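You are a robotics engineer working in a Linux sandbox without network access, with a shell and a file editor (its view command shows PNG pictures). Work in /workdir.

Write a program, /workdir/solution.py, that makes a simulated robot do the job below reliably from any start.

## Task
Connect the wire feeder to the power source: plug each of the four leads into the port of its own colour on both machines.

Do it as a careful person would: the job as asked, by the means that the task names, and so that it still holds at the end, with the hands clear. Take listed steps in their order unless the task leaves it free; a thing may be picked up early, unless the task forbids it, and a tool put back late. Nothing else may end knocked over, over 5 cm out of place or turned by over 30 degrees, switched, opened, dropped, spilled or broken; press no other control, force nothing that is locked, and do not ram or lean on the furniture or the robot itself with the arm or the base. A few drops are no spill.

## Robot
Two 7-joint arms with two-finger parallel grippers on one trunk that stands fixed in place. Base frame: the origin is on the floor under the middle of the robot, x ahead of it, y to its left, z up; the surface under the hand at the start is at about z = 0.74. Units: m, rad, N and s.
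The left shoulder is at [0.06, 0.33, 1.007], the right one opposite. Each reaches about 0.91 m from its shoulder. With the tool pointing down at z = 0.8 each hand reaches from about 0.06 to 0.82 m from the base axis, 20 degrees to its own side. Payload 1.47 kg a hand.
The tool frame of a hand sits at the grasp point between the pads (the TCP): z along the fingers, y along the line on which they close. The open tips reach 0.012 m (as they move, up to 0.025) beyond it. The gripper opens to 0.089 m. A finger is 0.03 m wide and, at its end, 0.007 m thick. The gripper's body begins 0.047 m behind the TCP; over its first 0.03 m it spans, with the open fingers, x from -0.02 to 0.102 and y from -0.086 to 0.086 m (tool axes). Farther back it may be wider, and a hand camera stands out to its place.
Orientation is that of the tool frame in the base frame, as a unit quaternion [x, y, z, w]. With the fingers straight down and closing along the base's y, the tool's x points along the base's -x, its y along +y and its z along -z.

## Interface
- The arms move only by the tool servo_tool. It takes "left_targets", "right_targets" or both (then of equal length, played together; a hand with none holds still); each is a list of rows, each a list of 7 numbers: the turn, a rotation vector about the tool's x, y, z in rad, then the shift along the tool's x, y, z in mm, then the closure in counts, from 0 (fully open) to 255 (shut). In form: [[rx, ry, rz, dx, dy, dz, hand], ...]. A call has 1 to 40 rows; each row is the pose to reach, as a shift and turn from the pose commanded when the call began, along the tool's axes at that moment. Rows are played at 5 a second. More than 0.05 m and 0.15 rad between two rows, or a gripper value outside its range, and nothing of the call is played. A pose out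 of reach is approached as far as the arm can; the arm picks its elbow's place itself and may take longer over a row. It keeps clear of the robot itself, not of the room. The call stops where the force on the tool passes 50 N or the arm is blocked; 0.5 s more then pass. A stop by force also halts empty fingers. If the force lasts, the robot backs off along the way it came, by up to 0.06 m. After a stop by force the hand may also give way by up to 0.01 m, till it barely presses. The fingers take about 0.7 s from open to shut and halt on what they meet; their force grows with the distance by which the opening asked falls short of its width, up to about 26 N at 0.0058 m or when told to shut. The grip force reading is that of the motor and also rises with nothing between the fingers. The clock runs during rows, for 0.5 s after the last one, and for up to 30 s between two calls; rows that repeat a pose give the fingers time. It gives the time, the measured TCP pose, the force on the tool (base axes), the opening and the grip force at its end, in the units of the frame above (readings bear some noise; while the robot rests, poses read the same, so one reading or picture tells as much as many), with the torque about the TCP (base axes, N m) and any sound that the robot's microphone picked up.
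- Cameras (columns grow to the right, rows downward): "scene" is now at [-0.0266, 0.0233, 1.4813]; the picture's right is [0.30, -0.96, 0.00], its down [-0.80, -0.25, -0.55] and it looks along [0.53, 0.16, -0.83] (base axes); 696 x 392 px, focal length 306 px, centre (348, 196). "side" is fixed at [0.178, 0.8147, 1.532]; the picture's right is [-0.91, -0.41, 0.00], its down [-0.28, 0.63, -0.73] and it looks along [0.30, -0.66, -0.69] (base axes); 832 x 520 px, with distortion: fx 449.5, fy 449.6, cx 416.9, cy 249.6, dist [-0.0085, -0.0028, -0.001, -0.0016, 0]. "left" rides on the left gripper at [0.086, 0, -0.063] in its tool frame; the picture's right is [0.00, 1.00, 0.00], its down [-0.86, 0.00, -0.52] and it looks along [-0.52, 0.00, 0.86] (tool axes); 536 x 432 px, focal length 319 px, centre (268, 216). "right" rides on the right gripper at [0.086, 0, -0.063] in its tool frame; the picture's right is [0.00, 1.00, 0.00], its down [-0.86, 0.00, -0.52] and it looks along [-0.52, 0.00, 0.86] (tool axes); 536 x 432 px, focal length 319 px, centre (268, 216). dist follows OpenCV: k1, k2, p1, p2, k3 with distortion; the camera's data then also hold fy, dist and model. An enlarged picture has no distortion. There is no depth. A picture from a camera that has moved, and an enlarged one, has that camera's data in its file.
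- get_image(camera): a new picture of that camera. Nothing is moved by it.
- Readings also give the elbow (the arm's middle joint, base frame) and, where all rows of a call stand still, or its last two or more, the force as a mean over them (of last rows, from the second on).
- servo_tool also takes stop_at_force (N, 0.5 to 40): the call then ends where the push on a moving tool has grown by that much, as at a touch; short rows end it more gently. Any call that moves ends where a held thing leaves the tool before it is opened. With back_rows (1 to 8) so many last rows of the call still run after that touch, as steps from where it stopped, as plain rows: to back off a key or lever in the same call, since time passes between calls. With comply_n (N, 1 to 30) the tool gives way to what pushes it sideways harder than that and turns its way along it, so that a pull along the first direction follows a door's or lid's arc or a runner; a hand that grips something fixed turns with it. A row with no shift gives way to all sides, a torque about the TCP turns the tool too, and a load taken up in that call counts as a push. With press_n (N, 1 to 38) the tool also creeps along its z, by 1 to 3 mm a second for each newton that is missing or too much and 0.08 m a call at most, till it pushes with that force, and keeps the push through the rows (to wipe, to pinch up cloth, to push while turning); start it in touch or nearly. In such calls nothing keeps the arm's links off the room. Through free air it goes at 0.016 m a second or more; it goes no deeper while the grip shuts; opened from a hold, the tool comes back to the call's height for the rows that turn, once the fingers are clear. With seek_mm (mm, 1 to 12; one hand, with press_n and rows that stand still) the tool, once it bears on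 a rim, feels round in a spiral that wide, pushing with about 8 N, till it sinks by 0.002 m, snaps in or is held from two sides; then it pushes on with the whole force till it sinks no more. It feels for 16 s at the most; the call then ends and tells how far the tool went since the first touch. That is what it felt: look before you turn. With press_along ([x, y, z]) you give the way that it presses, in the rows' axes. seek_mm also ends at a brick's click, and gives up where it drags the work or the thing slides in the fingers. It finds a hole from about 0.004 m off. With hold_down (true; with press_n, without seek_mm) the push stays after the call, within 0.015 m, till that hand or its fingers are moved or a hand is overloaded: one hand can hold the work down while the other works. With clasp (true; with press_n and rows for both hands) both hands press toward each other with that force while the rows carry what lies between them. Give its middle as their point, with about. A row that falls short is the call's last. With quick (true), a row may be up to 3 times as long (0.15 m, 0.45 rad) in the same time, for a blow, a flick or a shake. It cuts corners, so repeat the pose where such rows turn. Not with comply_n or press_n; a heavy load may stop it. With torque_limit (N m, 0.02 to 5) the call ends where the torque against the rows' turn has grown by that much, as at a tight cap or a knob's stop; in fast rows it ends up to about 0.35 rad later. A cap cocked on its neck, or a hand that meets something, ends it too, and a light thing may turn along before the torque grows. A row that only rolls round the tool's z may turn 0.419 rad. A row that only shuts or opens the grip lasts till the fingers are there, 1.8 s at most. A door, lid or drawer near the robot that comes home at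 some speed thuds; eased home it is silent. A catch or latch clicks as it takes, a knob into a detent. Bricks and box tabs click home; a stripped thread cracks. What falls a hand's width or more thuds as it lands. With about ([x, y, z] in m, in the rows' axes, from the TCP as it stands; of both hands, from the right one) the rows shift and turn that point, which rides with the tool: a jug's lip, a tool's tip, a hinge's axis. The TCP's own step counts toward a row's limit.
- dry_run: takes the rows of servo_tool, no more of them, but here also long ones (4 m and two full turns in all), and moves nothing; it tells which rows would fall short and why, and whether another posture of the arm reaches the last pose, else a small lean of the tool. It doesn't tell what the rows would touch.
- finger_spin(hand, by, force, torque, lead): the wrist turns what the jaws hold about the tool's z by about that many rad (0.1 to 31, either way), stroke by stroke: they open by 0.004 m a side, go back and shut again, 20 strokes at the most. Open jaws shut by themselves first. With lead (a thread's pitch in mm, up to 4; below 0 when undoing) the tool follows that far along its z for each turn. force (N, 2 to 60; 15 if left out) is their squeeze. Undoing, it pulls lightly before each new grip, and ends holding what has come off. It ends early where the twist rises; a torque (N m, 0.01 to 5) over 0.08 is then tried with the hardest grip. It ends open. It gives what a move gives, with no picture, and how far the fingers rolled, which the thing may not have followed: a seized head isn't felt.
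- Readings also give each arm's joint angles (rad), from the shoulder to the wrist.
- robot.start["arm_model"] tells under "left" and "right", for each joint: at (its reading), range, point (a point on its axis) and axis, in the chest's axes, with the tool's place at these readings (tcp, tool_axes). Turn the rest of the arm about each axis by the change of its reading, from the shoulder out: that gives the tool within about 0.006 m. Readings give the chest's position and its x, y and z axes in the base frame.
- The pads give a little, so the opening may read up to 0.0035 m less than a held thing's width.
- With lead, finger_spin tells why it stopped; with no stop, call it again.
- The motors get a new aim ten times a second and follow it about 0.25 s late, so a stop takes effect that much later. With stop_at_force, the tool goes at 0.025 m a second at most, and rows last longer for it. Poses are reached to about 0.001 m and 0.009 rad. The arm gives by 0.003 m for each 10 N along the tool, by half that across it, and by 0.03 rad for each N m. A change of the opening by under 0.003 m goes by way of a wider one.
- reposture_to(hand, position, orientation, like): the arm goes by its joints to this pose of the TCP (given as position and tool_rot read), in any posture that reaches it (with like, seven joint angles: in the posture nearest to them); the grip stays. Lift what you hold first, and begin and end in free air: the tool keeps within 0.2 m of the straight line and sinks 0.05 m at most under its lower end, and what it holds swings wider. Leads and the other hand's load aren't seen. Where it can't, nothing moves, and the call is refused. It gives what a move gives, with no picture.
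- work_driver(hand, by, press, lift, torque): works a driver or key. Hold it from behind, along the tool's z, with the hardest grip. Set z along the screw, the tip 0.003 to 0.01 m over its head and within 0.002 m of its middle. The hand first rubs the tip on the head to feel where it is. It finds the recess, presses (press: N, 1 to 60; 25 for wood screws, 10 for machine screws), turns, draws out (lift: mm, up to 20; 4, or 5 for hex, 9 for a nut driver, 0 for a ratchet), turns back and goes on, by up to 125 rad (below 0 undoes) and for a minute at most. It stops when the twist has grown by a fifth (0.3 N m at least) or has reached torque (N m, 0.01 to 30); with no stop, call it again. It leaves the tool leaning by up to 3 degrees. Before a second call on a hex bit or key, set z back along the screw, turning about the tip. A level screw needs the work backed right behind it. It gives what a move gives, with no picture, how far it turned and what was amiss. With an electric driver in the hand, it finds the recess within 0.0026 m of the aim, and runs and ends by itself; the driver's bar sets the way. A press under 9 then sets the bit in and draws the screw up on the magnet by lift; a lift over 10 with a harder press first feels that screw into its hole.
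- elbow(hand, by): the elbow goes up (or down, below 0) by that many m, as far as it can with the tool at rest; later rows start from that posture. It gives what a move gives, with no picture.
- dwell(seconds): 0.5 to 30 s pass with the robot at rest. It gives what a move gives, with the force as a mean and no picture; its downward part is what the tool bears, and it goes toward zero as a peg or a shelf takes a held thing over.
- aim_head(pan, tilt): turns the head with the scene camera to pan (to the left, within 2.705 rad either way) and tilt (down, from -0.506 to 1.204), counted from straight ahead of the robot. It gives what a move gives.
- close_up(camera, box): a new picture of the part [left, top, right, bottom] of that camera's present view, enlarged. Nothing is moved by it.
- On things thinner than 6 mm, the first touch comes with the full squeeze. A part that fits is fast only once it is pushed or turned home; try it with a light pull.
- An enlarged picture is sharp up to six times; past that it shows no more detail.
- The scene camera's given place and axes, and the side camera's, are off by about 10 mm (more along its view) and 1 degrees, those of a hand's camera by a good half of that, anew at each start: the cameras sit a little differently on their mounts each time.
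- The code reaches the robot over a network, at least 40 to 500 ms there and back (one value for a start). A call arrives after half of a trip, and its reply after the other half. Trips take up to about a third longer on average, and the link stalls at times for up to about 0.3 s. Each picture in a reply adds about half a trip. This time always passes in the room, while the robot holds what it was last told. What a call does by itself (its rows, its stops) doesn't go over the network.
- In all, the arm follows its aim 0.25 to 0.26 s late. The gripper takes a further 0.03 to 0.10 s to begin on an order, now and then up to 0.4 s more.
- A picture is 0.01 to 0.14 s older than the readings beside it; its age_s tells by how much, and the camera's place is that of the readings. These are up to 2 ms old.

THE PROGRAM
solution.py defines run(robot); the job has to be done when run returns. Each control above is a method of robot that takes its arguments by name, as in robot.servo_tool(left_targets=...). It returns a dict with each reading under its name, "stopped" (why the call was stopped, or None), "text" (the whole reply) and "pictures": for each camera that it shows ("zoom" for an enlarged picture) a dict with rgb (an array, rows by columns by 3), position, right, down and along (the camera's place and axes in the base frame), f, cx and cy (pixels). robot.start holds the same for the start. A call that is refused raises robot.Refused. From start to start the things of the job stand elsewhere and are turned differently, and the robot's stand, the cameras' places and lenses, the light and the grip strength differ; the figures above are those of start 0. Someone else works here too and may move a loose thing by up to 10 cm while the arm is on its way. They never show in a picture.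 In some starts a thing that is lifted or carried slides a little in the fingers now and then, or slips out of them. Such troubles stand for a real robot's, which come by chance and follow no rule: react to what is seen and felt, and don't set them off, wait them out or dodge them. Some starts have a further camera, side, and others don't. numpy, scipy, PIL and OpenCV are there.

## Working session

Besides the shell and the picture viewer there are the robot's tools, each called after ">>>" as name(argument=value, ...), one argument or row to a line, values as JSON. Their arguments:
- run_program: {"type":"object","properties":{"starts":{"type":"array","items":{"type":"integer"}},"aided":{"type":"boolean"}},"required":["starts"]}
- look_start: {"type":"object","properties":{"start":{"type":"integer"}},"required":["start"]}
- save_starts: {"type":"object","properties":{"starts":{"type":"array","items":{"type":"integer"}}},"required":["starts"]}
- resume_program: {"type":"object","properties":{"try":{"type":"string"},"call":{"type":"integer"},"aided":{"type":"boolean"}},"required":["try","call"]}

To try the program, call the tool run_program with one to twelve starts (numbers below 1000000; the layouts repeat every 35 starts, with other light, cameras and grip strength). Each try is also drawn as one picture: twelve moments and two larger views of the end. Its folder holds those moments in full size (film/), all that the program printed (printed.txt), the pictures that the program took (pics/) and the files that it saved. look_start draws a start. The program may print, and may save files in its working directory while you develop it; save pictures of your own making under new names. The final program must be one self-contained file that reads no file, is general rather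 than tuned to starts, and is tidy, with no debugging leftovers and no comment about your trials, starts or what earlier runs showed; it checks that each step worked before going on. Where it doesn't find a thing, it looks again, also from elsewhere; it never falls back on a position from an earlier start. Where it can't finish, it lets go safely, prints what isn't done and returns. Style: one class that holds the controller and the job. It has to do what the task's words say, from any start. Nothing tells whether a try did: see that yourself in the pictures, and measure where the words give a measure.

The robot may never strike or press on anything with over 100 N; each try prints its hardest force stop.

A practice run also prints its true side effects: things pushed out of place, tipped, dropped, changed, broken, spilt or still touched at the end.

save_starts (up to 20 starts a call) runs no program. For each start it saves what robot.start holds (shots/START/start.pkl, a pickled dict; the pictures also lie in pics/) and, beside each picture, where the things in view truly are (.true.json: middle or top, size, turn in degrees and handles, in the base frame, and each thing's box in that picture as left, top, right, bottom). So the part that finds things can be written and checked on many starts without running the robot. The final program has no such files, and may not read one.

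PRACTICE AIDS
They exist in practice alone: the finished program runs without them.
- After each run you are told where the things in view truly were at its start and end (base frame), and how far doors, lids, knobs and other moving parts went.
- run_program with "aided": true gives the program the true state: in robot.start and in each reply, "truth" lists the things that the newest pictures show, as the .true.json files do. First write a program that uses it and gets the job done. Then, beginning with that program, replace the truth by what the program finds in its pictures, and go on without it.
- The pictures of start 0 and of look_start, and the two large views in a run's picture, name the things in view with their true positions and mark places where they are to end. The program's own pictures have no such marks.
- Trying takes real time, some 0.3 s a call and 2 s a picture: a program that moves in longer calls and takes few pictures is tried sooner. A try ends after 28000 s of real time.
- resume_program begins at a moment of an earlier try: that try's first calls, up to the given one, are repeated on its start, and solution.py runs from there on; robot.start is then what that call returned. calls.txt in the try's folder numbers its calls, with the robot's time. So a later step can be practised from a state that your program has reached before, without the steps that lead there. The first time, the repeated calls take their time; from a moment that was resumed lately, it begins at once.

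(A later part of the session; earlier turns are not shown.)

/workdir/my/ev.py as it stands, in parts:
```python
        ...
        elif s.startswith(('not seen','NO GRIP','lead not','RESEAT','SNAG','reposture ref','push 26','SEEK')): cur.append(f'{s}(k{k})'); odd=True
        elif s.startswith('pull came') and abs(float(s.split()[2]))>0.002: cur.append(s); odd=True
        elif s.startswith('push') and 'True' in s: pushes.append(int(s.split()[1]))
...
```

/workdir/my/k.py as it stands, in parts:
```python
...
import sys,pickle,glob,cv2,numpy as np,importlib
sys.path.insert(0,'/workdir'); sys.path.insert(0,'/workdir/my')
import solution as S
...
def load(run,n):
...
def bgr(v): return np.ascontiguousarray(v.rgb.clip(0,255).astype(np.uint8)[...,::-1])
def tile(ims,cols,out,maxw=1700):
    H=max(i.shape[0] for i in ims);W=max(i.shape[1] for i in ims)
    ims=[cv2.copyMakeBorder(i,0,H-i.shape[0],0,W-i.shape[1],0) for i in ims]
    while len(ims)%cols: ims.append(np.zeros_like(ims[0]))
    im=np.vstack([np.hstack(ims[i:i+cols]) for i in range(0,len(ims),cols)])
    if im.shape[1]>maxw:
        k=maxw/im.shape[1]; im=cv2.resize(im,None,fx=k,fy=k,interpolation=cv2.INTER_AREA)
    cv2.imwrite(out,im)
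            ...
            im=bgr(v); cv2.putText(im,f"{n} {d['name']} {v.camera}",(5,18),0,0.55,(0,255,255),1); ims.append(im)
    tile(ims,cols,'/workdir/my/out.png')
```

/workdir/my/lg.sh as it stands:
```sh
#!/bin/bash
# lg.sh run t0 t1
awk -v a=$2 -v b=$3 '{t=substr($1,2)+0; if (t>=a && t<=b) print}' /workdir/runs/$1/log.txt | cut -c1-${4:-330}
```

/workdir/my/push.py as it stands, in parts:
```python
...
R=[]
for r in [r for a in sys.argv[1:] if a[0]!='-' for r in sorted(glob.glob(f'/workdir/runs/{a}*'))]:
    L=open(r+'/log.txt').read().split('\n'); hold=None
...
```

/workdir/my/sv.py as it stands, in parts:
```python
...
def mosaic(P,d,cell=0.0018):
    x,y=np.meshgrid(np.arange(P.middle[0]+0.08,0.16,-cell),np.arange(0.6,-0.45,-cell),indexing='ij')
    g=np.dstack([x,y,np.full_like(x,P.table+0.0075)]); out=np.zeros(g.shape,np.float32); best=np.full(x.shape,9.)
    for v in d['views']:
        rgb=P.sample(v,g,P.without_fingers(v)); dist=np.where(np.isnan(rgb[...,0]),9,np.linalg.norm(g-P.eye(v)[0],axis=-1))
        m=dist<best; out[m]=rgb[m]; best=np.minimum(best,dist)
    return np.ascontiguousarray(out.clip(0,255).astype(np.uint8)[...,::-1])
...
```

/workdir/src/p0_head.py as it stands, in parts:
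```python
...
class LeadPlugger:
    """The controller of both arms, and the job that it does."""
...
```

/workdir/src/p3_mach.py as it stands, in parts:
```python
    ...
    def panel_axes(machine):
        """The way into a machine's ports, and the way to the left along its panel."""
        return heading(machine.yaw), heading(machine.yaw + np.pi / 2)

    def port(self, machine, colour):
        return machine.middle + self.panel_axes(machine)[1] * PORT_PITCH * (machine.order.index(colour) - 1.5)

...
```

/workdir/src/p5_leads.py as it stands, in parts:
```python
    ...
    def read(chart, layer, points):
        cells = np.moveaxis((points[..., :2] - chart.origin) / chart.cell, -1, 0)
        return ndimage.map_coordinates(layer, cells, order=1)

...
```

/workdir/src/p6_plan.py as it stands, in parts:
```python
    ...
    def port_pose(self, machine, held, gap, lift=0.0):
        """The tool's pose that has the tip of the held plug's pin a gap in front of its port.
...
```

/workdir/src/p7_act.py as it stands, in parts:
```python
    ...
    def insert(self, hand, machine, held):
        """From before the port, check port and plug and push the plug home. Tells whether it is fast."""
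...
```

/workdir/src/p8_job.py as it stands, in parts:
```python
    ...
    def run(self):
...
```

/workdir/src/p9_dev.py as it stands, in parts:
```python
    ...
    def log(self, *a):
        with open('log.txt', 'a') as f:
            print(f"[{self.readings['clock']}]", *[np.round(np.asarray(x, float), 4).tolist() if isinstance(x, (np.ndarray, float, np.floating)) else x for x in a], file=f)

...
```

>>> run_program(
  starts=[21,15,24,25,26,27,29,30],
)

```text
start 21: the program ran to its end; ended at 644 s after 322 calls; force stops 0; side effects: none; picture: runs/019_start21/film.png
truly, at the start (base frame, m): blue water hose middle [0.282, -0.06, 0.744]; blue plug middle [0.279, 0.242, 0.747], turned 1.0 degrees; blue plug middle [0.285, -0.362, 0.747], turned -179.0 degrees; yellow gas hose middle [0.446, 0.12, 0.743]; yellow plug middle [0.515, 0.415, 0.747], turned -9.0 degrees; yellow plug middle [0.392, -0.179, 0.747], turned 173.0 degrees; black power cable middle [0.498, -0.019, 0.746]; black plug middle [0.533, 0.282, 0.749], turned -6.0 degrees; black plug middle [0.453, -0.318, 0.749], turned 170.0 degrees; red return hose middle [0.452, 0.059, 0.745]; red plug middle [0.436, 0.36, 0.747], turned -2.0 degrees; red plug middle [0.522, -0.231, 0.747], turned -155.0 degrees
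truly, at the end (base frame, m): blue water hose middle [0.465, 0.089, 0.767]; blue plug middle [0.58, 0.254, 0.79], turned -92.0 degrees; blue plug middle [0.612, -0.112, 0.79], turned -108.0 degrees; yellow gas hose middle [0.48, 0.117, 0.766]; yellow plug middle [0.575, 0.127, 0.79], turned -94.0 degrees; yellow plug middle [0.652, 0.009, 0.79], turned -107.0 degrees; black power cable middle [0.475, 0.128, 0.771]; black plug middle [0.582, 0.317, 0.79], turned 89.0 degrees; black plug middle [0.632, -0.051, 0.79], turned 72.0 degrees; red return hose middle [0.462, 0.04, 0.762]; red plug middle [0.576, 0.19, 0.789], turned -92.0 degrees; red plug middle [0.592, -0.173, 0.79], turned -109.0 degrees
truly, parts that move: white sample box lid flap turns from 90 (shut) to 0 (open) degrees: 0 at the start, 0 to 0 on the way, 0 at the end
Done: all four leads are seated in both machines.
setbacks [{'black': 2}, {}]

start 15: the program ran to its end; ended at 724 s after 415 calls; force stops 0; side effects: none; picture: runs/019_start15/film.png
truly, at the start (base frame, m): blue water hose middle [0.372, 0.099, 0.744]; blue plug middle [0.393, 0.401, 0.747], turned -4.0 degrees; blue plug middle [0.351, -0.202, 0.747], turned 176.0 degrees; yellow gas hose middle [0.547, 0.181, 0.743]; yellow plug middle [0.53, 0.481, 0.747], turned -1.0 degrees; yellow plug middle [0.547, -0.118, 0.747], turned 172.0 degrees; black power cable middle [0.52, 0.057, 0.746]; black plug middle [0.573, 0.351, 0.749], turned -21.0 degrees; black plug middle [0.51, -0.245, 0.749], turned -179.0 degrees; red return hose middle [0.465, 0.051, 0.744]; red plug middle [0.479, 0.353, 0.747], turned -3.0 degrees; red plug middle [0.445, -0.25, 0.747], turned 177.0 degrees
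truly, at the end (base frame, m): blue water hose middle [0.527, 0.142, 0.767]; blue plug middle [0.635, 0.337, 0.79], turned -85.0 degrees; blue plug middle [0.663, -0.058, 0.79], turned -85.0 degrees; yellow gas hose middle [0.552, 0.187, 0.766]; yellow plug middle [0.645, 0.21, 0.79], turned -86.0 degrees; yellow plug middle [0.653, 0.07, 0.79], turned -84.0 degrees; black power cable middle [0.524, 0.198, 0.766]; black plug middle [0.63, 0.401, 0.789], turned -84.0 degrees; black plug middle [0.657, 0.007, 0.79], turned -87.0 degrees; red return hose middle [0.536, 0.068, 0.766]; red plug middle [0.64, 0.274, 0.79], turned -85.0 degrees; red plug middle [0.668, -0.121, 0.79], turned -86.0 degrees; white sample box left lid wing middle [0.413, -0.647, 0.741], turned to 0.0 degrees (shut 90.0, open 0.0); white sample box lid flap middle [0.517, -0.549, 0.741], turned to 0.0 degrees (shut 90.0, open 0.0)
truly, parts that move: white sample box left lid wing turns from 90 (shut) to 0 (open) degrees: 0 at the start, 0 to 0 on the way, 0 at the end; white sample box lid flap turns from 90 (shut) to 0 (open) degrees: 0 at the start, 0 to 0 on the way, 0 at the end; white sample box lid turns from 90 (shut) to 0 (open) degrees: 0 at the start, 0 to 0 on the way, 0 at the end
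Done: all four leads are seated in both machines.
setbacks [{'red': 4}, {'yellow': 2}]

start 24: the program ran to its end; ended at 565 s after 327 calls; force stops 0; side effects: none; picture: runs/019_start24/film.png
truly, at the start (base frame, m): blue water hose middle [0.334, -0.027, 0.744]; blue plug middle [0.273, 0.268, 0.747], turned 12.0 degrees; blue plug middle [0.394, -0.323, 0.747], turned -170.0 degrees; yellow gas hose middle [0.374, 0.169, 0.745]; yellow plug middle [0.398, 0.469, 0.747], turned -4.0 degrees; yellow plug middle [0.316, -0.124, 0.748], turned 157.0 degrees; black power cable middle [0.471, 0.028, 0.746]; black plug middle [0.432, 0.326, 0.749], turned 6.0 degrees; black plug middle [0.487, -0.271, 0.749], turned 179.0 degrees; red return hose middle [0.461, 0.141, 0.744]; red plug middle [0.473, 0.441, 0.747], turned -1.0 degrees; red plug middle [0.395, -0.15, 0.747], turned 156.0 degrees; power source middle [0.682, 0.273, 0.855], turned -81.0 degrees; wire feeder middle [0.692, -0.095, 0.835], turned -113.0 degrees
truly, at the end (base frame, m): blue water hose middle [0.403, 0.119, 0.767]; blue plug middle [0.535, 0.281, 0.79], turned -80.0 degrees; blue plug middle [0.547, -0.069, 0.79], turned -113.0 degrees; yellow gas hose middle [0.425, 0.12, 0.767]; yellow plug middle [0.556, 0.155, 0.79], turned -81.0 degrees; yellow plug middle [0.597, 0.049, 0.79], turned -112.0 degrees; black power cable middle [0.415, 0.176, 0.763]; black plug middle [0.525, 0.345, 0.79], turned -81.0 degrees; black plug middle [0.572, -0.01, 0.79], turned -113.0 degrees; red return hose middle [0.399, 0.063, 0.763]; red plug middle [0.545, 0.219, 0.79], turned -81.0 degrees; red plug middle [0.522, -0.128, 0.79], turned -113.0 degrees; white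 sample box lid flap middle [0.417, -0.599, 0.741], turned to 0.0 degrees (shut 90.0, open 0.0)
truly, parts that move: white sample box lid flap turns from 90 (shut) to 0 (open) degrees: 0 at the start, 0 to 0 on the way, 0 at the end
Done: all four leads are seated in both machines.
setbacks [{'red': 1}, {'black': 1}]

start 25: the program ran to its end; ended at 700 s after 418 calls; force stops 0; side effects: none; picture: runs/019_start25/film.png
truly, at the start (base frame, m): blue water hose middle [0.281, 0.023, 0.745]; blue plug middle [0.235, 0.321, 0.747], turned 9.0 degrees; blue plug middle [0.329, -0.275, 0.747], turned -171.0 degrees; yellow gas hose middle [0.309, 0.011, 0.743]; yellow plug middle [0.33, 0.312, 0.747], turned -4.0 degrees; yellow plug middle [0.287, -0.289, 0.747], turned 179.0 degrees; black power cable middle [0.424, 0.131, 0.744]; black plug middle [0.427, 0.433, 0.749], turned -1.0 degrees; black plug middle [0.417, -0.171, 0.749], turned 179.0 degrees; red return hose middle [0.391, 0.026, 0.744]; red plug middle [0.383, 0.328, 0.747], turned 1.0 degrees; red plug middle [0.394, -0.276, 0.747], turned -179.0 degrees; power source middle [0.673, 0.248, 0.855], turned -97.0 degrees
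truly, at the end (base frame, m): blue water hose middle [0.41, 0.112, 0.769]; blue plug middle [0.535, 0.297, 0.79], turned -97.0 degrees; blue plug middle [0.526, -0.098, 0.79], turned -91.0 degrees; yellow gas hose middle [0.372, 0.118, 0.762]; yellow plug middle [0.519, 0.17, 0.79], turned -97.0 degrees; yellow plug middle [0.528, 0.029, 0.79], turned -90.0 degrees; black power cable middle [0.416, 0.172, 0.761]; black plug middle [0.541, 0.36, 0.789], turned -95.0 degrees; black plug middle [0.527, -0.034, 0.79], turned -92.0 degrees; red return hose middle [0.41, 0.041, 0.761]; red plug middle [0.527, 0.233, 0.79], turned -96.0 degrees; red plug middle [0.525, -0.162, 0.79], turned -91.0 degrees; white sample box lid flap middle [0.417, -0.6, 0.741], turned to 0.0 degrees (shut 90.0, open 0.0)
truly, parts that move: white sample box lid flap turns from 90 (shut) to 0 (open) degrees: 0 at the start, 0 to 0 on the way, 0 at the end; white sample box lid turns from 90 (shut) to 0 (open) degrees: 0 at the start, 0 to 0 on the way, 0 at the end; white sample box left lid wing turns from 90 (shut) to 0 (open) degrees: 0 at the start, 0 to 0 on the way, 0 at the end
Done: all four leads are seated in both machines.
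setbacks [{'red': 6}, {}]

start 26: the program ran to its end; ended at 671 s after 397 calls; force stops 0; side effects: none; picture: runs/019_start26/film.png
truly, at the start (base frame, m): blue water hose middle [0.299, -0.005, 0.744]; blue plug middle [0.321, 0.296, 0.747], turned -4.0 degrees; blue plug middle [0.278, -0.306, 0.747], turned 176.0 degrees; yellow gas hose middle [0.417, 0.066, 0.743]; yellow plug middle [0.462, 0.365, 0.747], turned -9.0 degrees; yellow plug middle [0.37, -0.232, 0.747], turned 171.0 degrees; black power cable middle [0.449, -0.093, 0.747]; black plug middle [0.505, 0.204, 0.749], turned 165.0 degrees; black plug middle [0.429, -0.393, 0.75], turned -2.0 degrees; red return hose middle [0.456, -0.068, 0.744]; red plug middle [0.447, 0.234, 0.747], turned 0.0 degrees; red plug middle [0.46, -0.369, 0.747], turned -179.0 degrees; power source middle [0.683, 0.161, 0.855], turned -92.0 degrees; wire feeder middle [0.653, -0.181, 0.835], turned -100.0 degrees
truly, at the end (base frame, m): blue water hose middle [0.397, 0.024, 0.774]; blue plug middle [0.542, 0.199, 0.79], turned -93.0 degrees; blue plug middle [0.507, -0.188, 0.79], turned -100.0 degrees; yellow gas hose middle [0.382, 0.034, 0.766]; yellow plug middle [0.536, 0.072, 0.79], turned -93.0 degrees; yellow plug middle [0.528, -0.063, 0.79], turned -99.0 degrees; black power cable middle [0.403, 0.077, 0.765]; black plug middle [0.544, 0.263, 0.79], turned 89.0 degrees; black plug middle [0.516, -0.125, 0.789], turned 79.0 degrees; red return hose middle [0.394, -0.042, 0.767]; red plug middle [0.539, 0.135, 0.79], turned -92.0 degrees; red plug middle [0.496, -0.251, 0.79], turned -100.0 degrees
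truly, parts that move: white sample box lid flap turns from 90 (shut) to 0 (open) degrees: 0 at the start, 0 to 0 on the way, 0 at the end; white sample box lid turns from 90 (shut) to 0 (open) degrees: 0 at the start, 0 to 0 on the way, 0 at the end
Done: all four leads are seated in both machines.
setbacks [{'black': 1}, {'red': 1, 'black': 1, 'yellow': 1}]

start 27: the program ran to its end; ended at 595 s after 315 calls; force stops 0; side effects: none; picture: runs/019_start27/film.png
truly, at the start (base frame, m): blue water hose middle [0.312, 0.146, 0.746]; blue plug middle [0.304, 0.449, 0.747], turned 5.0 degrees; blue plug middle [0.306, -0.157, 0.748], turned 180.0 degrees; yellow gas hose middle [0.319, 0.082, 0.743]; yellow plug middle [0.268, 0.378, 0.747], turned 8.0 degrees; yellow plug middle [0.369, -0.216, 0.747], turned -176.0 degrees; black power cable middle [0.338, 0.027, 0.746]; black plug middle [0.403, 0.323, 0.749], turned -11.0 degrees; black plug middle [0.261, -0.265, 0.749], turned 166.0 degrees; red return hose middle [0.457, 0.06, 0.744]; red plug middle [0.451, 0.362, 0.747], turned 1.0 degrees; red plug middle [0.458, -0.242, 0.747], turned -179.0 degrees; power source middle [0.654, 0.271, 0.855], turned -73.0 degrees
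truly, at the end (base frame, m): blue water hose middle [0.404, 0.072, 0.766]; blue plug middle [0.508, 0.26, 0.79], turned -73.0 degrees; blue plug middle [0.555, -0.118, 0.79], turned -93.0 degrees; yellow gas hose middle [0.398, 0.07, 0.767]; yellow plug middle [0.546, 0.137, 0.79], turned -73.0 degrees; yellow plug middle [0.559, 0.009, 0.79], turned -91.0 degrees; black power cable middle [0.396, 0.108, 0.763]; black plug middle [0.489, 0.32, 0.789], turned -72.0 degrees; black plug middle [0.557, -0.054, 0.79], turned -92.0 degrees; red return hose middle [0.414, -0.005, 0.762]; red plug middle [0.527, 0.198, 0.79], turned -73.0 degrees; red plug middle [0.552, -0.182, 0.79], turned -92.0 degrees; white sample box lid flap middle [0.417, -0.599, 0.741], turned to 0.0 degrees (shut 90.0, open 0.0)
truly, parts that move: white sample box lid flap turns from 90 (shut) to 0 (open) degrees: 0 at the start, 0 to 0 on the way, 0 at the end; white sample box lid turns from 90 (shut) to 0 (open) degrees: 0 at the start, 0 to 0 on the way, 0 at the end; white sample box right lid wing turns from 90 (shut) to 0 (open) degrees: 0 at the start, 0 to 0 on the way, 0 at the end
Done: all four leads are seated in both machines.
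setbacks [{'red': 1}, {}]

start 29: the program ran to its end; ended at 801 s after 433 calls; force stops 0; side effects: none; picture: runs/019_start29/film.png
truly, at the start (base frame, m): blue water hose middle [0.325, 0.122, 0.744]; blue plug middle [0.365, 0.422, 0.747], turned -7.0 degrees; blue plug middle [0.287, -0.177, 0.747], turned 173.0 degrees; yellow gas hose middle [0.414, 0.17, 0.743]; yellow plug middle [0.439, 0.47, 0.747], turned -5.0 degrees; yellow plug middle [0.386, -0.131, 0.747], turned 174.0 degrees; black power cable middle [0.382, 0.043, 0.746]; black plug middle [0.44, 0.34, 0.749], turned -10.0 degrees; black plug middle [0.325, -0.254, 0.749], turned 170.0 degrees; red return hose middle [0.553, 0.086, 0.744]; red plug middle [0.498, 0.383, 0.747], turned 10.0 degrees; red plug middle [0.604, -0.212, 0.747], turned -170.0 degrees
truly, at the end (base frame, m): blue water hose middle [0.447, 0.16, 0.764]; blue plug middle [0.553, 0.351, 0.79], turned -96.0 degrees; blue plug middle [0.587, -0.04, 0.79], turned -90.0 degrees; yellow gas hose middle [0.427, 0.184, 0.765]; yellow plug middle [0.538, 0.224, 0.79], turned -97.0 degrees; yellow plug middle [0.585, 0.087, 0.79], turned -88.0 degrees; black power cable middle [0.454, 0.222, 0.766]; black plug middle [0.56, 0.414, 0.79], turned -95.0 degrees; black plug middle [0.587, 0.024, 0.79], turned -90.0 degrees; red return hose middle [0.456, 0.082, 0.76]; red plug middle [0.544, 0.287, 0.789], turned -95.0 degrees; red plug middle [0.588, -0.104, 0.79], turned -91.0 degrees; white sample box lid flap middle [0.467, -0.55, 0.741], turned to 0.0 degrees (shut 90.0, open 0.0); white sample box left lid wing middle [0.363, -0.647, 0.741], turned to 0.0 degrees (shut 90.0, open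 0.0)
truly, parts that move: white sample box lid flap turns from 90 (shut) to 0 (open) degrees: 0 at the start, 0 to 0 on the way, 0 at the end; white sample box left lid wing turns from 90 (shut) to 0 (open) degrees: 0 at the start, 0 to 0 on the way, 0 at the end; white sample box right lid wing turns from 90 (shut) to 0 (open) degrees: 0 at the start, 0 to 0 on the way, 0 at the end
Done: all four leads are seated in both machines.
setbacks [{'red': 4}, {'red': 2}]

start 30: the program ran to its end; ended at 609 s after 323 calls; force stops 0; side effects: none; picture: runs/019_start30/film.png
truly, at the start (base frame, m): blue water hose middle [0.362, 0.068, 0.744]; blue plug middle [0.344, 0.369, 0.747], turned 3.0 degrees; blue plug middle [0.38, -0.234, 0.747], turned -177.0 degrees; yellow gas hose middle [0.385, 0.24, 0.743]; yellow plug middle [0.346, 0.54, 0.747], turned 7.0 degrees; yellow plug middle [0.422, -0.059, 0.747], turned -173.0 degrees; black power cable middle [0.472, 0.158, 0.744]; black plug middle [0.479, 0.461, 0.749], turned -1.0 degrees; black plug middle [0.473, -0.143, 0.749], turned -175.0 degrees; red return hose middle [0.554, 0.261, 0.744]; red plug middle [0.591, 0.561, 0.747], turned -10.0 degrees; red plug middle [0.581, -0.034, 0.747], turned -161.0 degrees
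truly, at the end (base frame, m): blue water hose middle [0.482, 0.189, 0.77]; blue plug middle [0.63, 0.368, 0.79], turned -86.0 degrees; blue plug middle [0.589, -0.016, 0.79], turned -95.0 degrees; yellow gas hose middle [0.468, 0.197, 0.763]; yellow plug middle [0.638, 0.241, 0.79], turned -87.0 degrees; yellow plug middle [0.599, 0.111, 0.79], turned -94.0 degrees; black power cable middle [0.485, 0.248, 0.762]; black plug middle [0.625, 0.432, 0.789], turned -86.0 degrees; black plug middle [0.593, 0.048, 0.79], turned -96.0 degrees; red return hose middle [0.486, 0.119, 0.761]; red plug middle [0.634, 0.305, 0.79], turned -86.0 degrees; red plug middle [0.583, -0.08, 0.79], turned -95.0 degrees; white sample box left lid wing middle [0.363, -0.597, 0.741], turned to 0.0 degrees (shut 90.0, open 0.0); white sample box lid flap middle [0.467, -0.499, 0.741], turned to 0.0 degrees (shut 90.0, open 0.0); white sample box lid middle [0.467, -0.6, 0.741], turned to 0.0 degrees (shut 90.0, open 0.0)
truly, parts that move: white sample box left lid wing turns from 90 (shut) to 0 (open) degrees: 0 at the start, 0 to 0 on the way, 0 at the end; white sample box lid flap turns from 90 (shut) to 0 (open) degrees: 0 at the start, 0 to 0 on the way, 0 at the end; white sample box lid turns from 90 (shut) to 0 (open) degrees: 0 at the start, 0 to 0 on the way, 0 at the end
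Done: all four leads are seated in both machines.
setbacks [{}, {'red': 1}]
```

```bash
cd /workdir && cp -r src src_bak2; python3 my/ev.py 019 | cut -c1-260
```

```text
019_start15
   [120.2] k5 LAY right yellow [0.540,-0.121] -116 spot [0.540,-0.121] by [0.015,0.03] L 0.0 lean 0.0 clutter 0 => not in
   [150.7] k7 LAY right yellow [0.617,-0.144] -79 spot [0.605,-0.068] by [-0.039,0.012] L 0.082 lean 0.0 clutter 0 => not in
   [338.6] k21 LAY left red [0.479,0.351] 88 spot [0.475,0.304] by [-0.017,0.045] L 0.051 lean 0.0 clutter 6 => not in
   [373.2] k23 LAY left red [0.470,0.351] 90 spot [0.464,0.195] by [0.001,-0.146] L 0.162 lean 0.0 clutter 0 => not in
   [420.1] k26 LAY left red [0.456,0.205] 98 spot [0.46,0.166] by [-0.038,0.045] L 0.040 lean 0.0 clutter 0 => not in
   [452.7] k28 LAY left red [0.428,0.250] 81 spot [0.428,0.250] by [0.015,0.075] L 0.0 lean 0.0 clutter 0 => not in
   pushes [18, 18, 18, 18, 18, 18, 18, 18] ports 8 gap -0.6 0.1 clear 0.53 col 0.78 []
019_start21
   [60.9] k1 LAY left black [0.534,0.279] 84 spot [0.522,0.203] by [-0.064,-0.060] L 0.086 lean 0.6 clutter 0 => not in
   [205.0] k11 LAY left black [0.474,0.218] 74 spot [0.447,0.131] by [-0.041,0.026] L 0.099 lean 0.0 clutter 9 => not in
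   pushes [18, 14, 14, 18, 18, 18, 18, 18] ports 8 gap -1.2 1.2 clear 0.48 col 1.0 []
019_start24
   [108.7] k5 LAY right black [0.481,-0.171] -72 spot [0.468,-0.133] by [-0.021,0.061] L 0.044 lean 0.3 clutter 0 => not in
   [189.2] k11 LAY left red [0.473,0.439] 89 spot [0.473,0.439] by [0.0,0.03] L 0.0 lean 0.0 clutter 0 => not in
   pushes [18, 18, 18, 18, 18, 18, 18, 18] ports 8 gap -0.7 -0.2 clear 0.5 col 0.79 []
019_start25
   [200.6] k13 LAY left red [0.383,0.331] 91 spot [0.379,0.222] by [0.000,-0.099] L 0.110 lean 0.0 clutter 5 SNAG(k14) => not in
   [231.0] k15 LAY left red [0.398,0.328] 83 spot [0.398,0.328] by [0.03,-0.06] L 0.0 lean 0.0 clutter 68 NO GRIP(k16) => not in
   [248.8] k17 LAY left red [0.386,0.332] 84 spot [0.378,0.274] by [0.033,-0.057] L 0.061 lean 0.0 clutter 15 => not in
   [283.5] k19 LAY left red [0.428,0.273] 67 spot [0.428,0.273] by [0.0,-0.045] L 0.0 lean 0.0 clutter 0 => not in
   [312.5] k21 deliver left red hold(k24 [2.8, 0.92] 0.43) SEEK at 0.0008(k24) push 26 depth 0.0107 False(k24) hold(k25 [2.2, 1.03] 0.39) => not in
   [380.1] k26 deliver left red hold(k29 [2.5, 0.68] 0.43) => not in
   pushes [18, 18, 18, 18, 18, 18, 18, 18] ports 8 gap -0.3 0.9 clear 0.5 col 0.86 []
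019_start26
   [58.8] k1 LAY left black [0.504,0.201] 74 spot [0.484,0.107] by [-0.099,0.027] L 0.104 lean 0.6 clutter 0 => not in
   [91.4] k3 LAY right red [0.460,-0.366] -88 spot [0.459,-0.330] by [-0.076,-0.000] L 0.041 lean 0.3 clutter 0 => not in
   [268.7] k17 LAY right black [0.405,-0.234] -78 spot [0.389,-0.129] by [-0.001,0.103] L 0.115 lean 0.0 clutter 0 => not in
   [446.5] k33 deliver right yellow hold(k35 [8.4, 0.88] 0.41) hold(k36 [8.2, 0.6] 0.41) => not in
   [545.7] k41 deliver right blue SEEK at 0.0013(k44) => IN
   pushes [18, 18, 18, 14, 18, 18, 18, 18] ports 8 gap -0.7 1.7 clear 0.48 col 0.79 [(1.7, 0.52, 1.0, '56')]
019_start27
   [59.5] k1 LAY left red [0.449,0.359] 91 spot [0.448,0.294] by [-0.020,-0.104] L 0.072 lean 0.6 clutter 0 => not in
   pushes [18, 18, 14, 18, 18, 18, 18, 18] ports 8 gap -0.5 0.5 clear 0.51 col 0.78 []
019_start29
   [65.0] k1 LAY right red [0.603,-0.210] -80 spot [0.603,-0.210] by [-0.075,0.014] L 0.0 lean -0.3 clutter 0 => not in
   [99.3] k3 LAY left red [0.499,0.380] 102 spot [0.499,0.380] by [-0.013,0.074] L 0.0 lean 0.6 clutter 0 => not in
   [134.6] k5 deliver right red OUT[153.1] => not in
   [216.1] k12 LAY right red [0.44,0.408] 82 spot [0.425,0.164] by [0.084,-0.210] L 0.252 lean 0.0 clutter 8 => not in
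   GUESS [281.6] k17 LAY left red [0.587,0.175] 24 spot [0.483,0.151] by [-0.097,-0.024] L 0.111 lean 0.6 clutter 0 => not in
   GUESS [346.3] k22 LAY left red [0.450,0.167] 30 spot [0.371,0.126] by [0.044,-0.058] L 0.091 lean 0.0 clutter 1 => not in
   pushes [18, 14, 18, 14, 18, 18, 18, 18] ports 8 gap -0.7 0.9 clear 0.52 col 0.88 []
019_start30
   [74.7] k1 LAY left red [0.580,-0.031] -73 spot [0.543,0.069] by [-0.061,0.044] L 0.111 lean -0.3 clutter 0 => not in
   [224.3] k11 deliver right black hold(k14 [3.0, 0.8] 0.54) => IN
   pushes [18, 18, 18, 14, 18, 18, 18, 18] ports 8 gap -0.4 1.6 clear 0.52 col 0.94 [(1.6, 0.52, 1.0, '38')]
```

```bash
cd /workdir && cat > my/m.py <<'EOF'
"""m.py cols run:n ... : survey mosaics or raw views"""
import sys; sys.path.insert(0,'/workdir/my')
from k import *; import sv
ims=[]
for a in sys.argv[2:]:
    if ':' in a: run,a=a.split(':')
    P,d=load(run,a); im=sv.mosaic(P,d) if d['name']=='survey' else cv2.resize(bgr(d['views'][0]),None,fx=0.75,fy=0.75,interpolation=cv2.INTER_AREA)
    cv2.putText(im,f"{run[9:]}:{a} t{d['clock']:.0f}",(5,18),0,0.6,(0,255,255),2); ims.append(im)
tile(ims,int(sys.argv[1]),'/workdir/my/out.png',1760)
EOF
python3 my/m.py 3 019_start15:21 23 26 019_start25:13 15 17 019_start29:10 11 14 019_start25:24 29 019_start26:35
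```

```text
(no output)
```

View /workdir/my/out.png

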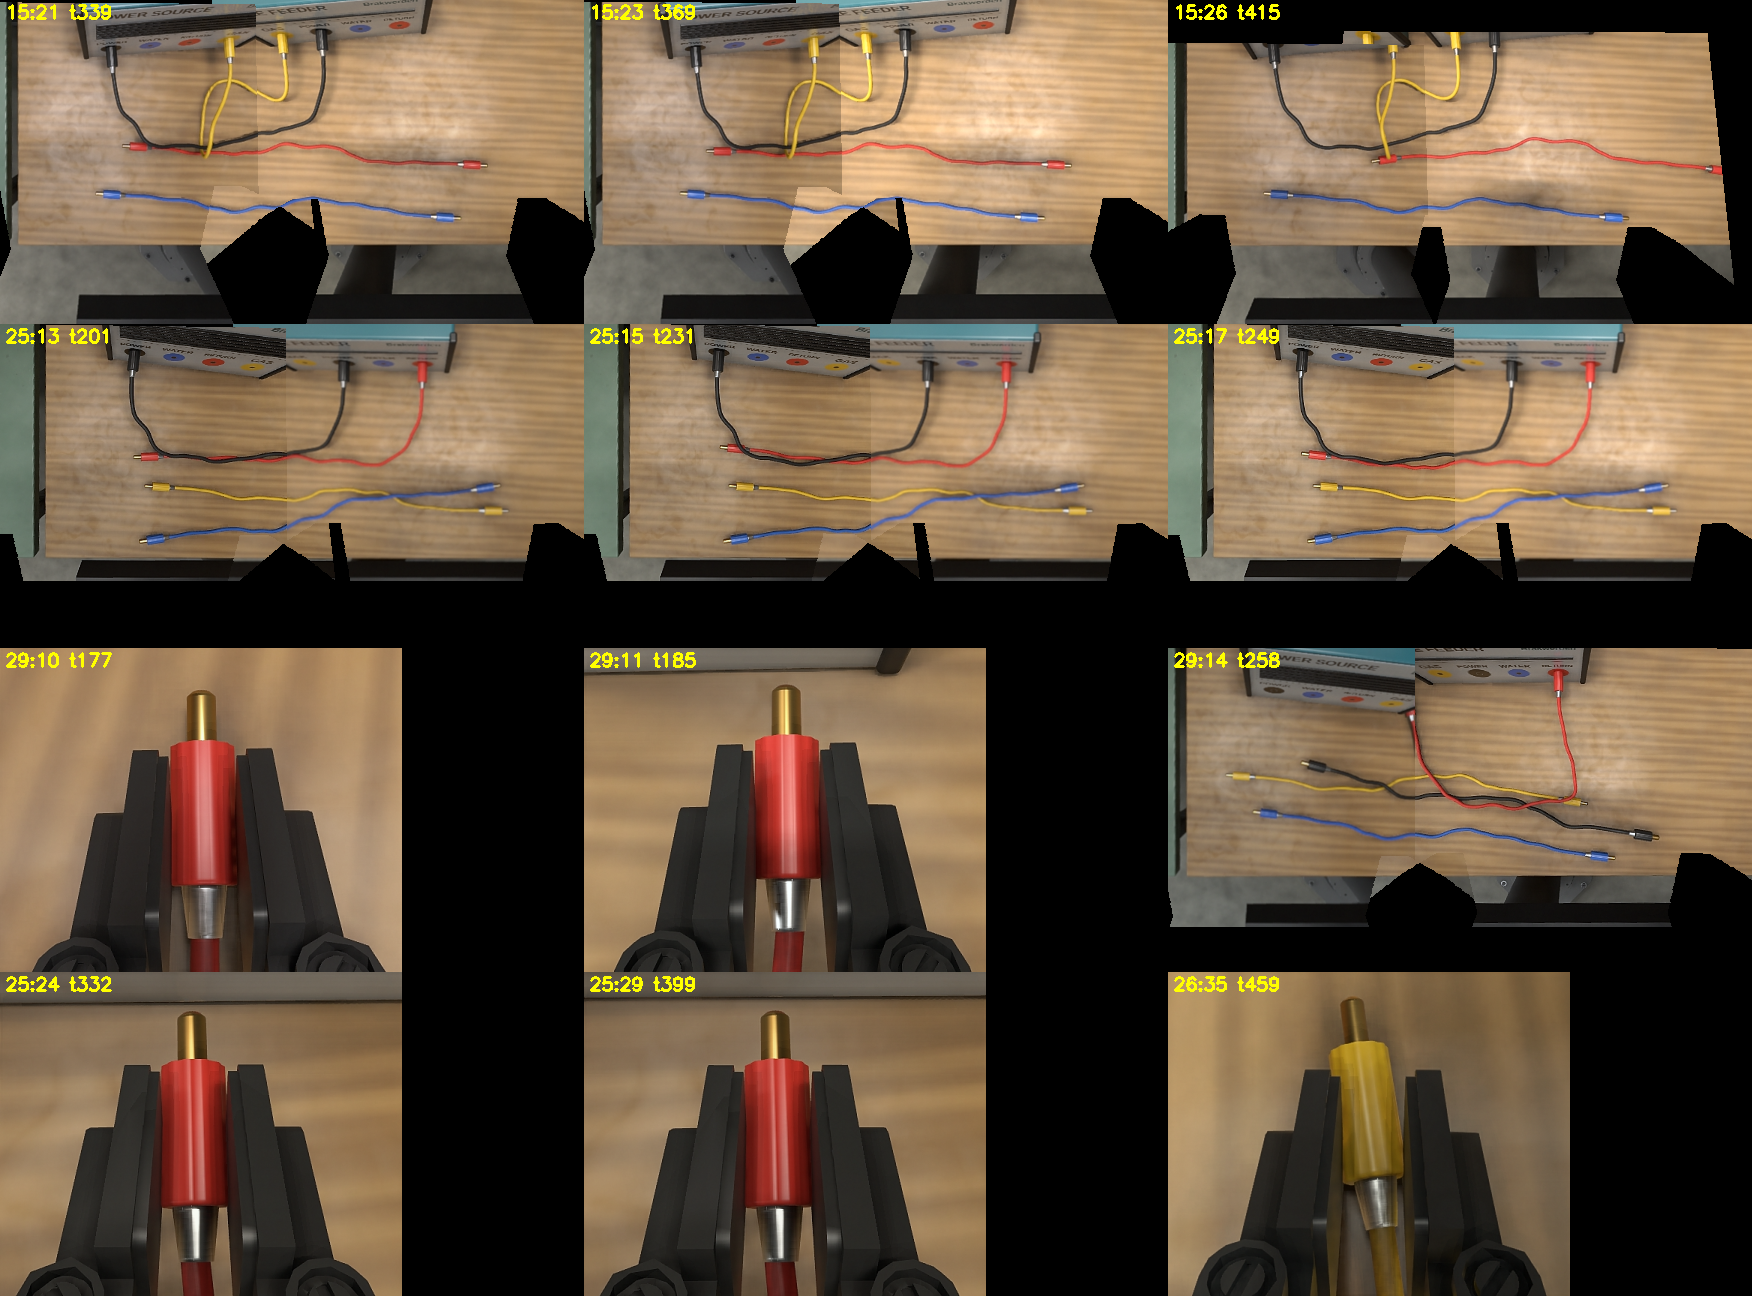

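```bash
cd /workdir && my/lg.sh 019_start29 211 217 250 | grep -v " \. "; grep "outline\|INHAND" runs/019_start25/log.txt | sed -n 13,26p; python3 - <<'EOF'
import glob,numpy as np,re
R=[]
for r in glob.glob('runs/01[239]*'):
    L=open(r+'/log.txt').read().split('\n')
    for i,l in enumerate(L):
        if 'INHAND' in l:
            o=L[i-2]; n=list(map(float,re.findall(r'-?\d+\.?\d*',o))); R.append((r[5:],L[i-1].split()[2],o.split()[2],*n[1:],*map(float,l.split()[3:6:2])))
for c in ('red','yellow','blue','black'):
    a=np.array([r[3:] for r in R if r[2]==c]); print(c,len(a),np.percentile(a[:,5],[2,5,25,50,90]).round(2),'slew',np.percentile(abs(a[:,4]),[50,90,98]).round(1))
for r in R:
    if r[8]<0.48 or abs(r[7])>3: print(r[:3],np.round(r[3:],2).tolist())
EOF
```

```text
[211.3] kept 12 survey
[211.3] errands red(0.440,0.408,82,0.90) yellow(0.431,0.470,89,0.92) yellow(0.386,-0.129,-96,0.93) black(0.440,0.336,79,0.81) black(0.325,-0.253,-101,0.93) blue(0.363,0.419,83,0.83) blue(0.286,-0.176,-97,0.92)
[211.3] plans 0 clutter 69
[211.3] rests 4 grasps 12
[216.1] lay out right red [0.44, 0.4083] 82 spot [0.4253, 0.1648] by [0.0849, -0.2105] L 0.2522 lean 0.0 clutter 8
[324.2]    outline red [-1.3, 1.4, 1.9, -3.5, 0.7] 0.64
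[324.2] INHAND nose 4.4 lean 1.02 
[332.0]    outline red [0.0, -0.8, 0.5, 6.1, 0.4] 0.43
[332.0] INHAND nose 2.8 lean 0.92 
[361.4]    outline red [-0.4, -0.2, -0.8, -6.6, 0.9] 0.39
[361.4] INHAND nose 2.2 lean 1.03 
[391.8]    outline red [-0.9, 1.3, 1.0, -2.9, 1.0] 0.64
[391.8] INHAND nose 4.7 lean 1.01 
[399.4]    outline red [1.1, -1.0, 0.2, 18.9, 1.1] 0.43
[399.4] INHAND nose 2.5 lean 0.68 
[429.6]    outline red [-0.9, 1.3, 1.3, -2.9, 0.9] 0.64
[429.6] INHAND nose 4.7 lean 1.01 
[437.1]    outline red [-0.3, 1.8, -0.4, 0.1, 0.9] 0.64
[437.1] INHAND nose 4.3 lean 1.01 
red 100 [0.43 0.56 0.6  0.62 0.66] slew [0.4 0.9 1.2]
yellow 98 [0.51 0.56 0.6  0.62 0.66] slew [0.4 0.9 1.7]
blue 98 [0.57 0.58 0.61 0.63 0.66] slew [0.4 0.8 1.3]
black 86 [0.54 0.55 0.58 0.59 0.62] slew [0.7 1.4 1.6]
('012_start10', '26', 'yellow') [1.4, -0.2, -5.1, 21.6, 3.5, 0.57, 1.5, 0.6]
('013_start22', '29', 'black') [-5.9, 0.1, -3.7, -2.9, 0.4, 0.46, -0.1, 1.11]
('019_start25', '24', 'red') [0.0, -0.8, 0.5, 6.1, 0.4, 0.43, 2.8, 0.92]
('019_start25', '25', 'red') [-0.4, -0.2, -0.8, -6.6, 0.9, 0.39, 2.2, 1.03]
('019_start25', '29', 'red') [1.1, -1.0, 0.2, 18.9, 1.1, 0.43, 2.5, 0.68]
('019_start26', '35', 'yellow') [5.1, 1.6, 0.3, 4.3, 1.6, 0.41, 8.4, 0.88]
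('019_start26', '36', 'yellow') [1.4, -0.6, 1.5, 16.4, 2.1, 0.41, 8.2, 0.6]
```

```bash
cd /workdir && python3 - <<'EOF'
import glob,numpy as np,re
for r in sorted(glob.glob('runs/01[239]*')):
    L=open(r+'/log.txt').read().split('\n'); R={'left':[],'right':[]}
    for i,l in enumerate(L):
        if 'deliver' in l: h=l.split()[2]
        if 'INHAND' in l:
            n=list(map(float,re.findall(r'-?\d+\.?\d*',L[i-2]))); R[h].append((n[2],n[5]))
    c=[l for l in L if 'calib' in l][-1].split()
    print(r[5:],*[f"{h[0]} across {np.median(a,0)[0]:.1f} [{min(a)[0]},{max(a)[0]}] slew {np.median(a,0)[1]:.1f} |" for h,a in R.items()],c[2],c[5])
EOF
```

```text
012_start10 l across -0.1 [-0.4,0.2] slew 0.1 | r across -0.6 [-0.9,-0.2] slew -0.1 | 66 0.1797
012_start11 l across -0.2 [-0.8,0.9] slew -0.4 | r across -1.1 [-1.2,-0.1] slew -0.5 | 58 0.1558
012_start12 l across -0.2 [-0.6,-0.0] slew -0.1 | r across -0.6 [-0.9,-0.0] slew -0.5 | 64 0.1441
012_start14 l across 0.8 [-0.2,1.2] slew 0.3 | r across 0.5 [0.3,0.8] slew 0.3 | 60 0.1211
012_start18 l across -0.0 [-0.7,1.0] slew 0.1 | r across 0.2 [-0.5,0.8] slew -0.3 | 53 0.1857
012_start9 l across 0.8 [0.3,1.2] slew 0.5 | r across 0.3 [0.2,0.7] slew -0.3 | 61 0.1449
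013_start14 l across 0.9 [0.5,1.7] slew 0.1 | r across 0.5 [0.1,0.9] slew -0.5 | 59 0.124
013_start15 l across 0.4 [-0.0,0.8] slew 0.2 | r across 0.6 [0.4,1.0] slew 0.1 | 63 0.1314
013_start16 l across 0.4 [-0.4,1.2] slew -0.3 | r across 0.5 [0.1,1.1] slew -0.1 | 62 0.1755
013_start17 l across -0.9 [-1.4,0.0] slew -0.1 | r across 0.3 [-0.2,0.8] slew 0.2 | 61 0.1033
013_start20 l across -0.2 [-0.6,0.5] slew 0.1 | r across 0.2 [0.0,0.6] slew 0.2 | 60 0.1572
013_start21 l across 0.2 [-0.5,0.6] slew 0.1 | r across 0.2 [0.2,0.8] slew -0.2 | 48 0.1468
013_start22 l across -0.4 [-1.0,0.3] slew -0.2 | r across -0.1 [-0.3,0.1] slew -0.2 | 63 0.1453
013_start23 l across -0.2 [-0.4,0.2] slew 0.5 | r across -0.2 [-0.6,0.4] slew 0.1 | 56 0.1463
019_start15 l across 0.2 [-0.3,0.8] slew 0.2 | r across 0.8 [0.4,1.0] slew 0.2 | 63 0.1257
019_start21 l across 0.2 [-0.3,0.6] slew -0.5 | r across 0.5 [-0.0,0.8] slew -0.2 | 48 0.144
019_start24 l across 0.1 [-0.1,0.3] slew -0.2 | r across -0.1 [-0.6,0.2] slew -0.2 | 57 0.2283
019_start25 l across 1.3 [-1.0,2.6] slew 0.7 | r across 1.2 [1.0,1.8] slew 0.3 | 62 0.2107
019_start26 l across 0.2 [-0.2,0.5] slew 0.2 | r across -0.3 [-0.6,1.6] slew -0.2 | 57 0.1725
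019_start27 l across 0.8 [0.1,1.6] slew 1.1 | r across -0.1 [-0.7,0.2] slew -0.2 | 48 0.116
019_start29 l across 0.2 [-0.2,0.6] slew 0.1 | r across -0.2 [-0.6,0.2] slew -0.2 | 59 0.1333
019_start30 l across -0.5 [-1.0,0.6] slew 0.0 | r across -0.2 [-0.3,0.2] slew -0.6 | 64 0.1967
```

```bash
cd /workdir && cat > my/lat.py <<'EOF'
import sys; sys.path.insert(0,'/workdir/my')
from k import *; import re
R=[]
for r in [r for a in sys.argv[1:] for r in sorted(glob.glob(f'/workdir/runs/{a}*'))]:
    L=open(r+'/log.txt').read().split('\n')
    for i,l in enumerate(L):
        if 'INHAND' in l: k=L[i-1].split()[2]; n=list(map(float,re.findall(r'-?\d+\.?\d*',L[i-2])))
        if 'port seen off [' in l: off=np.array(eval(l[l.index('off')+4:]))
        if 'pull came' in l:
            d=pickle.load(open(glob.glob(f'{r}/k{int(k):03d}_*')[0],'rb')); h=d['held']
            pos=np.mean([eval(re.search(r'\. [lr] (\[[^\]]*\])',L[j]).group(1)) for j in (i-1,i-2)],0)
            P=S.LeadPlugger.__new__(S.LeadPlugger); P.machines=d['machines']
            m=min(P.machines,key=lambda m:np.linalg.norm(P.port(m,h.colour)-pos))
            goal=P.port_pose(m,h,-0.014); fr=np.array([*P.panel_axes(m),S.UP])
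            R.append([*(1000*fr@(pos-goal[0])),n[2],n[5],fr[1]@off,off[2],h.lean,'. l' in L[i-1]])
R=np.array(R); print(len(R),'tool offset in/left/up mean',R[:,:3].mean(0).round(2),'sd',R[:,:3].std(0).round(2),'max',abs(R[:,:3]).max(0).round(1))
tipy=R[:,3]+29*np.radians(R[:,4])
for name,X in (('across',[R[:,3]]),('tip',[tipy]),('tip+port',[tipy,R[:,5]])):
    A=np.column_stack([*X,np.ones(len(R))]); c=np.linalg.lstsq(A,R[:,1],rcond=None)[0]; print(name,c.round(2),(R[:,1]-A@c).std().round(2))
A=np.column_stack([R[:,7]-0.96,R[:,6],np.ones(len(R))]); c=np.linalg.lstsq(A,R[:,2],rcond=None)[0]; print('up',c.round(2),(R[:,2]-A@c).std().round(2))
EOF
python3 my/lat.py 019
```

```text
64 tool offset in/left/up mean [ 0.07 -0.36 -0.22] sd [0.51 0.55 0.56] max [1.7 1.7 1.9]
across [-0.66 -0.12] 0.35
tip [-0.53 -0.2 ] 0.38
tip+port [-0.54  0.18 -0.2 ] 0.38
up [ 6.29  0.12 -0.15] 0.51
```

```bash
cd /workdir && python3 my/m.py 3 019_start29:1 3 5 12 17 22 019_start26:1 3 17 019_start21:11 019_start24:5 11
```

```text
(no output)
```

View /workdir/my/out.png

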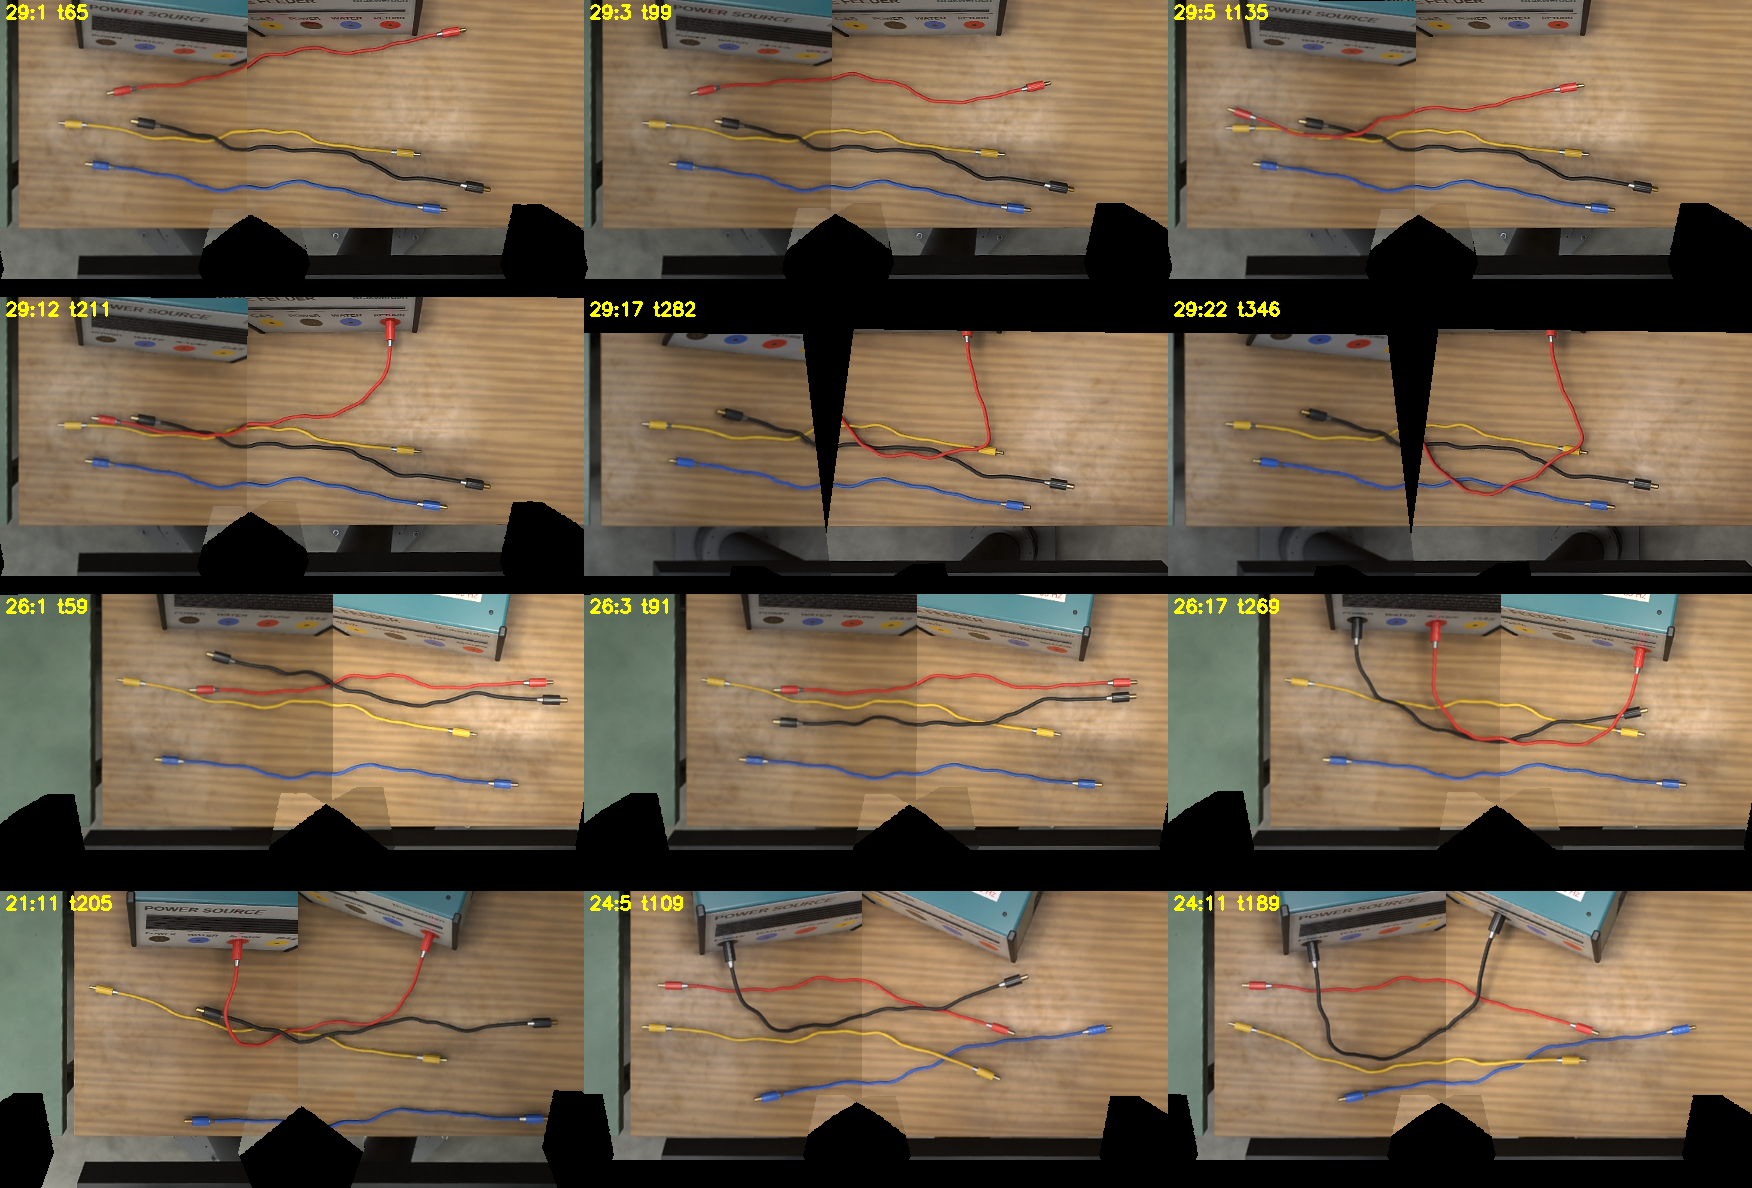

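```bash
cd /workdir && python3 my/m.py 2 019_start29:19 20
```

```text
(no output)
```

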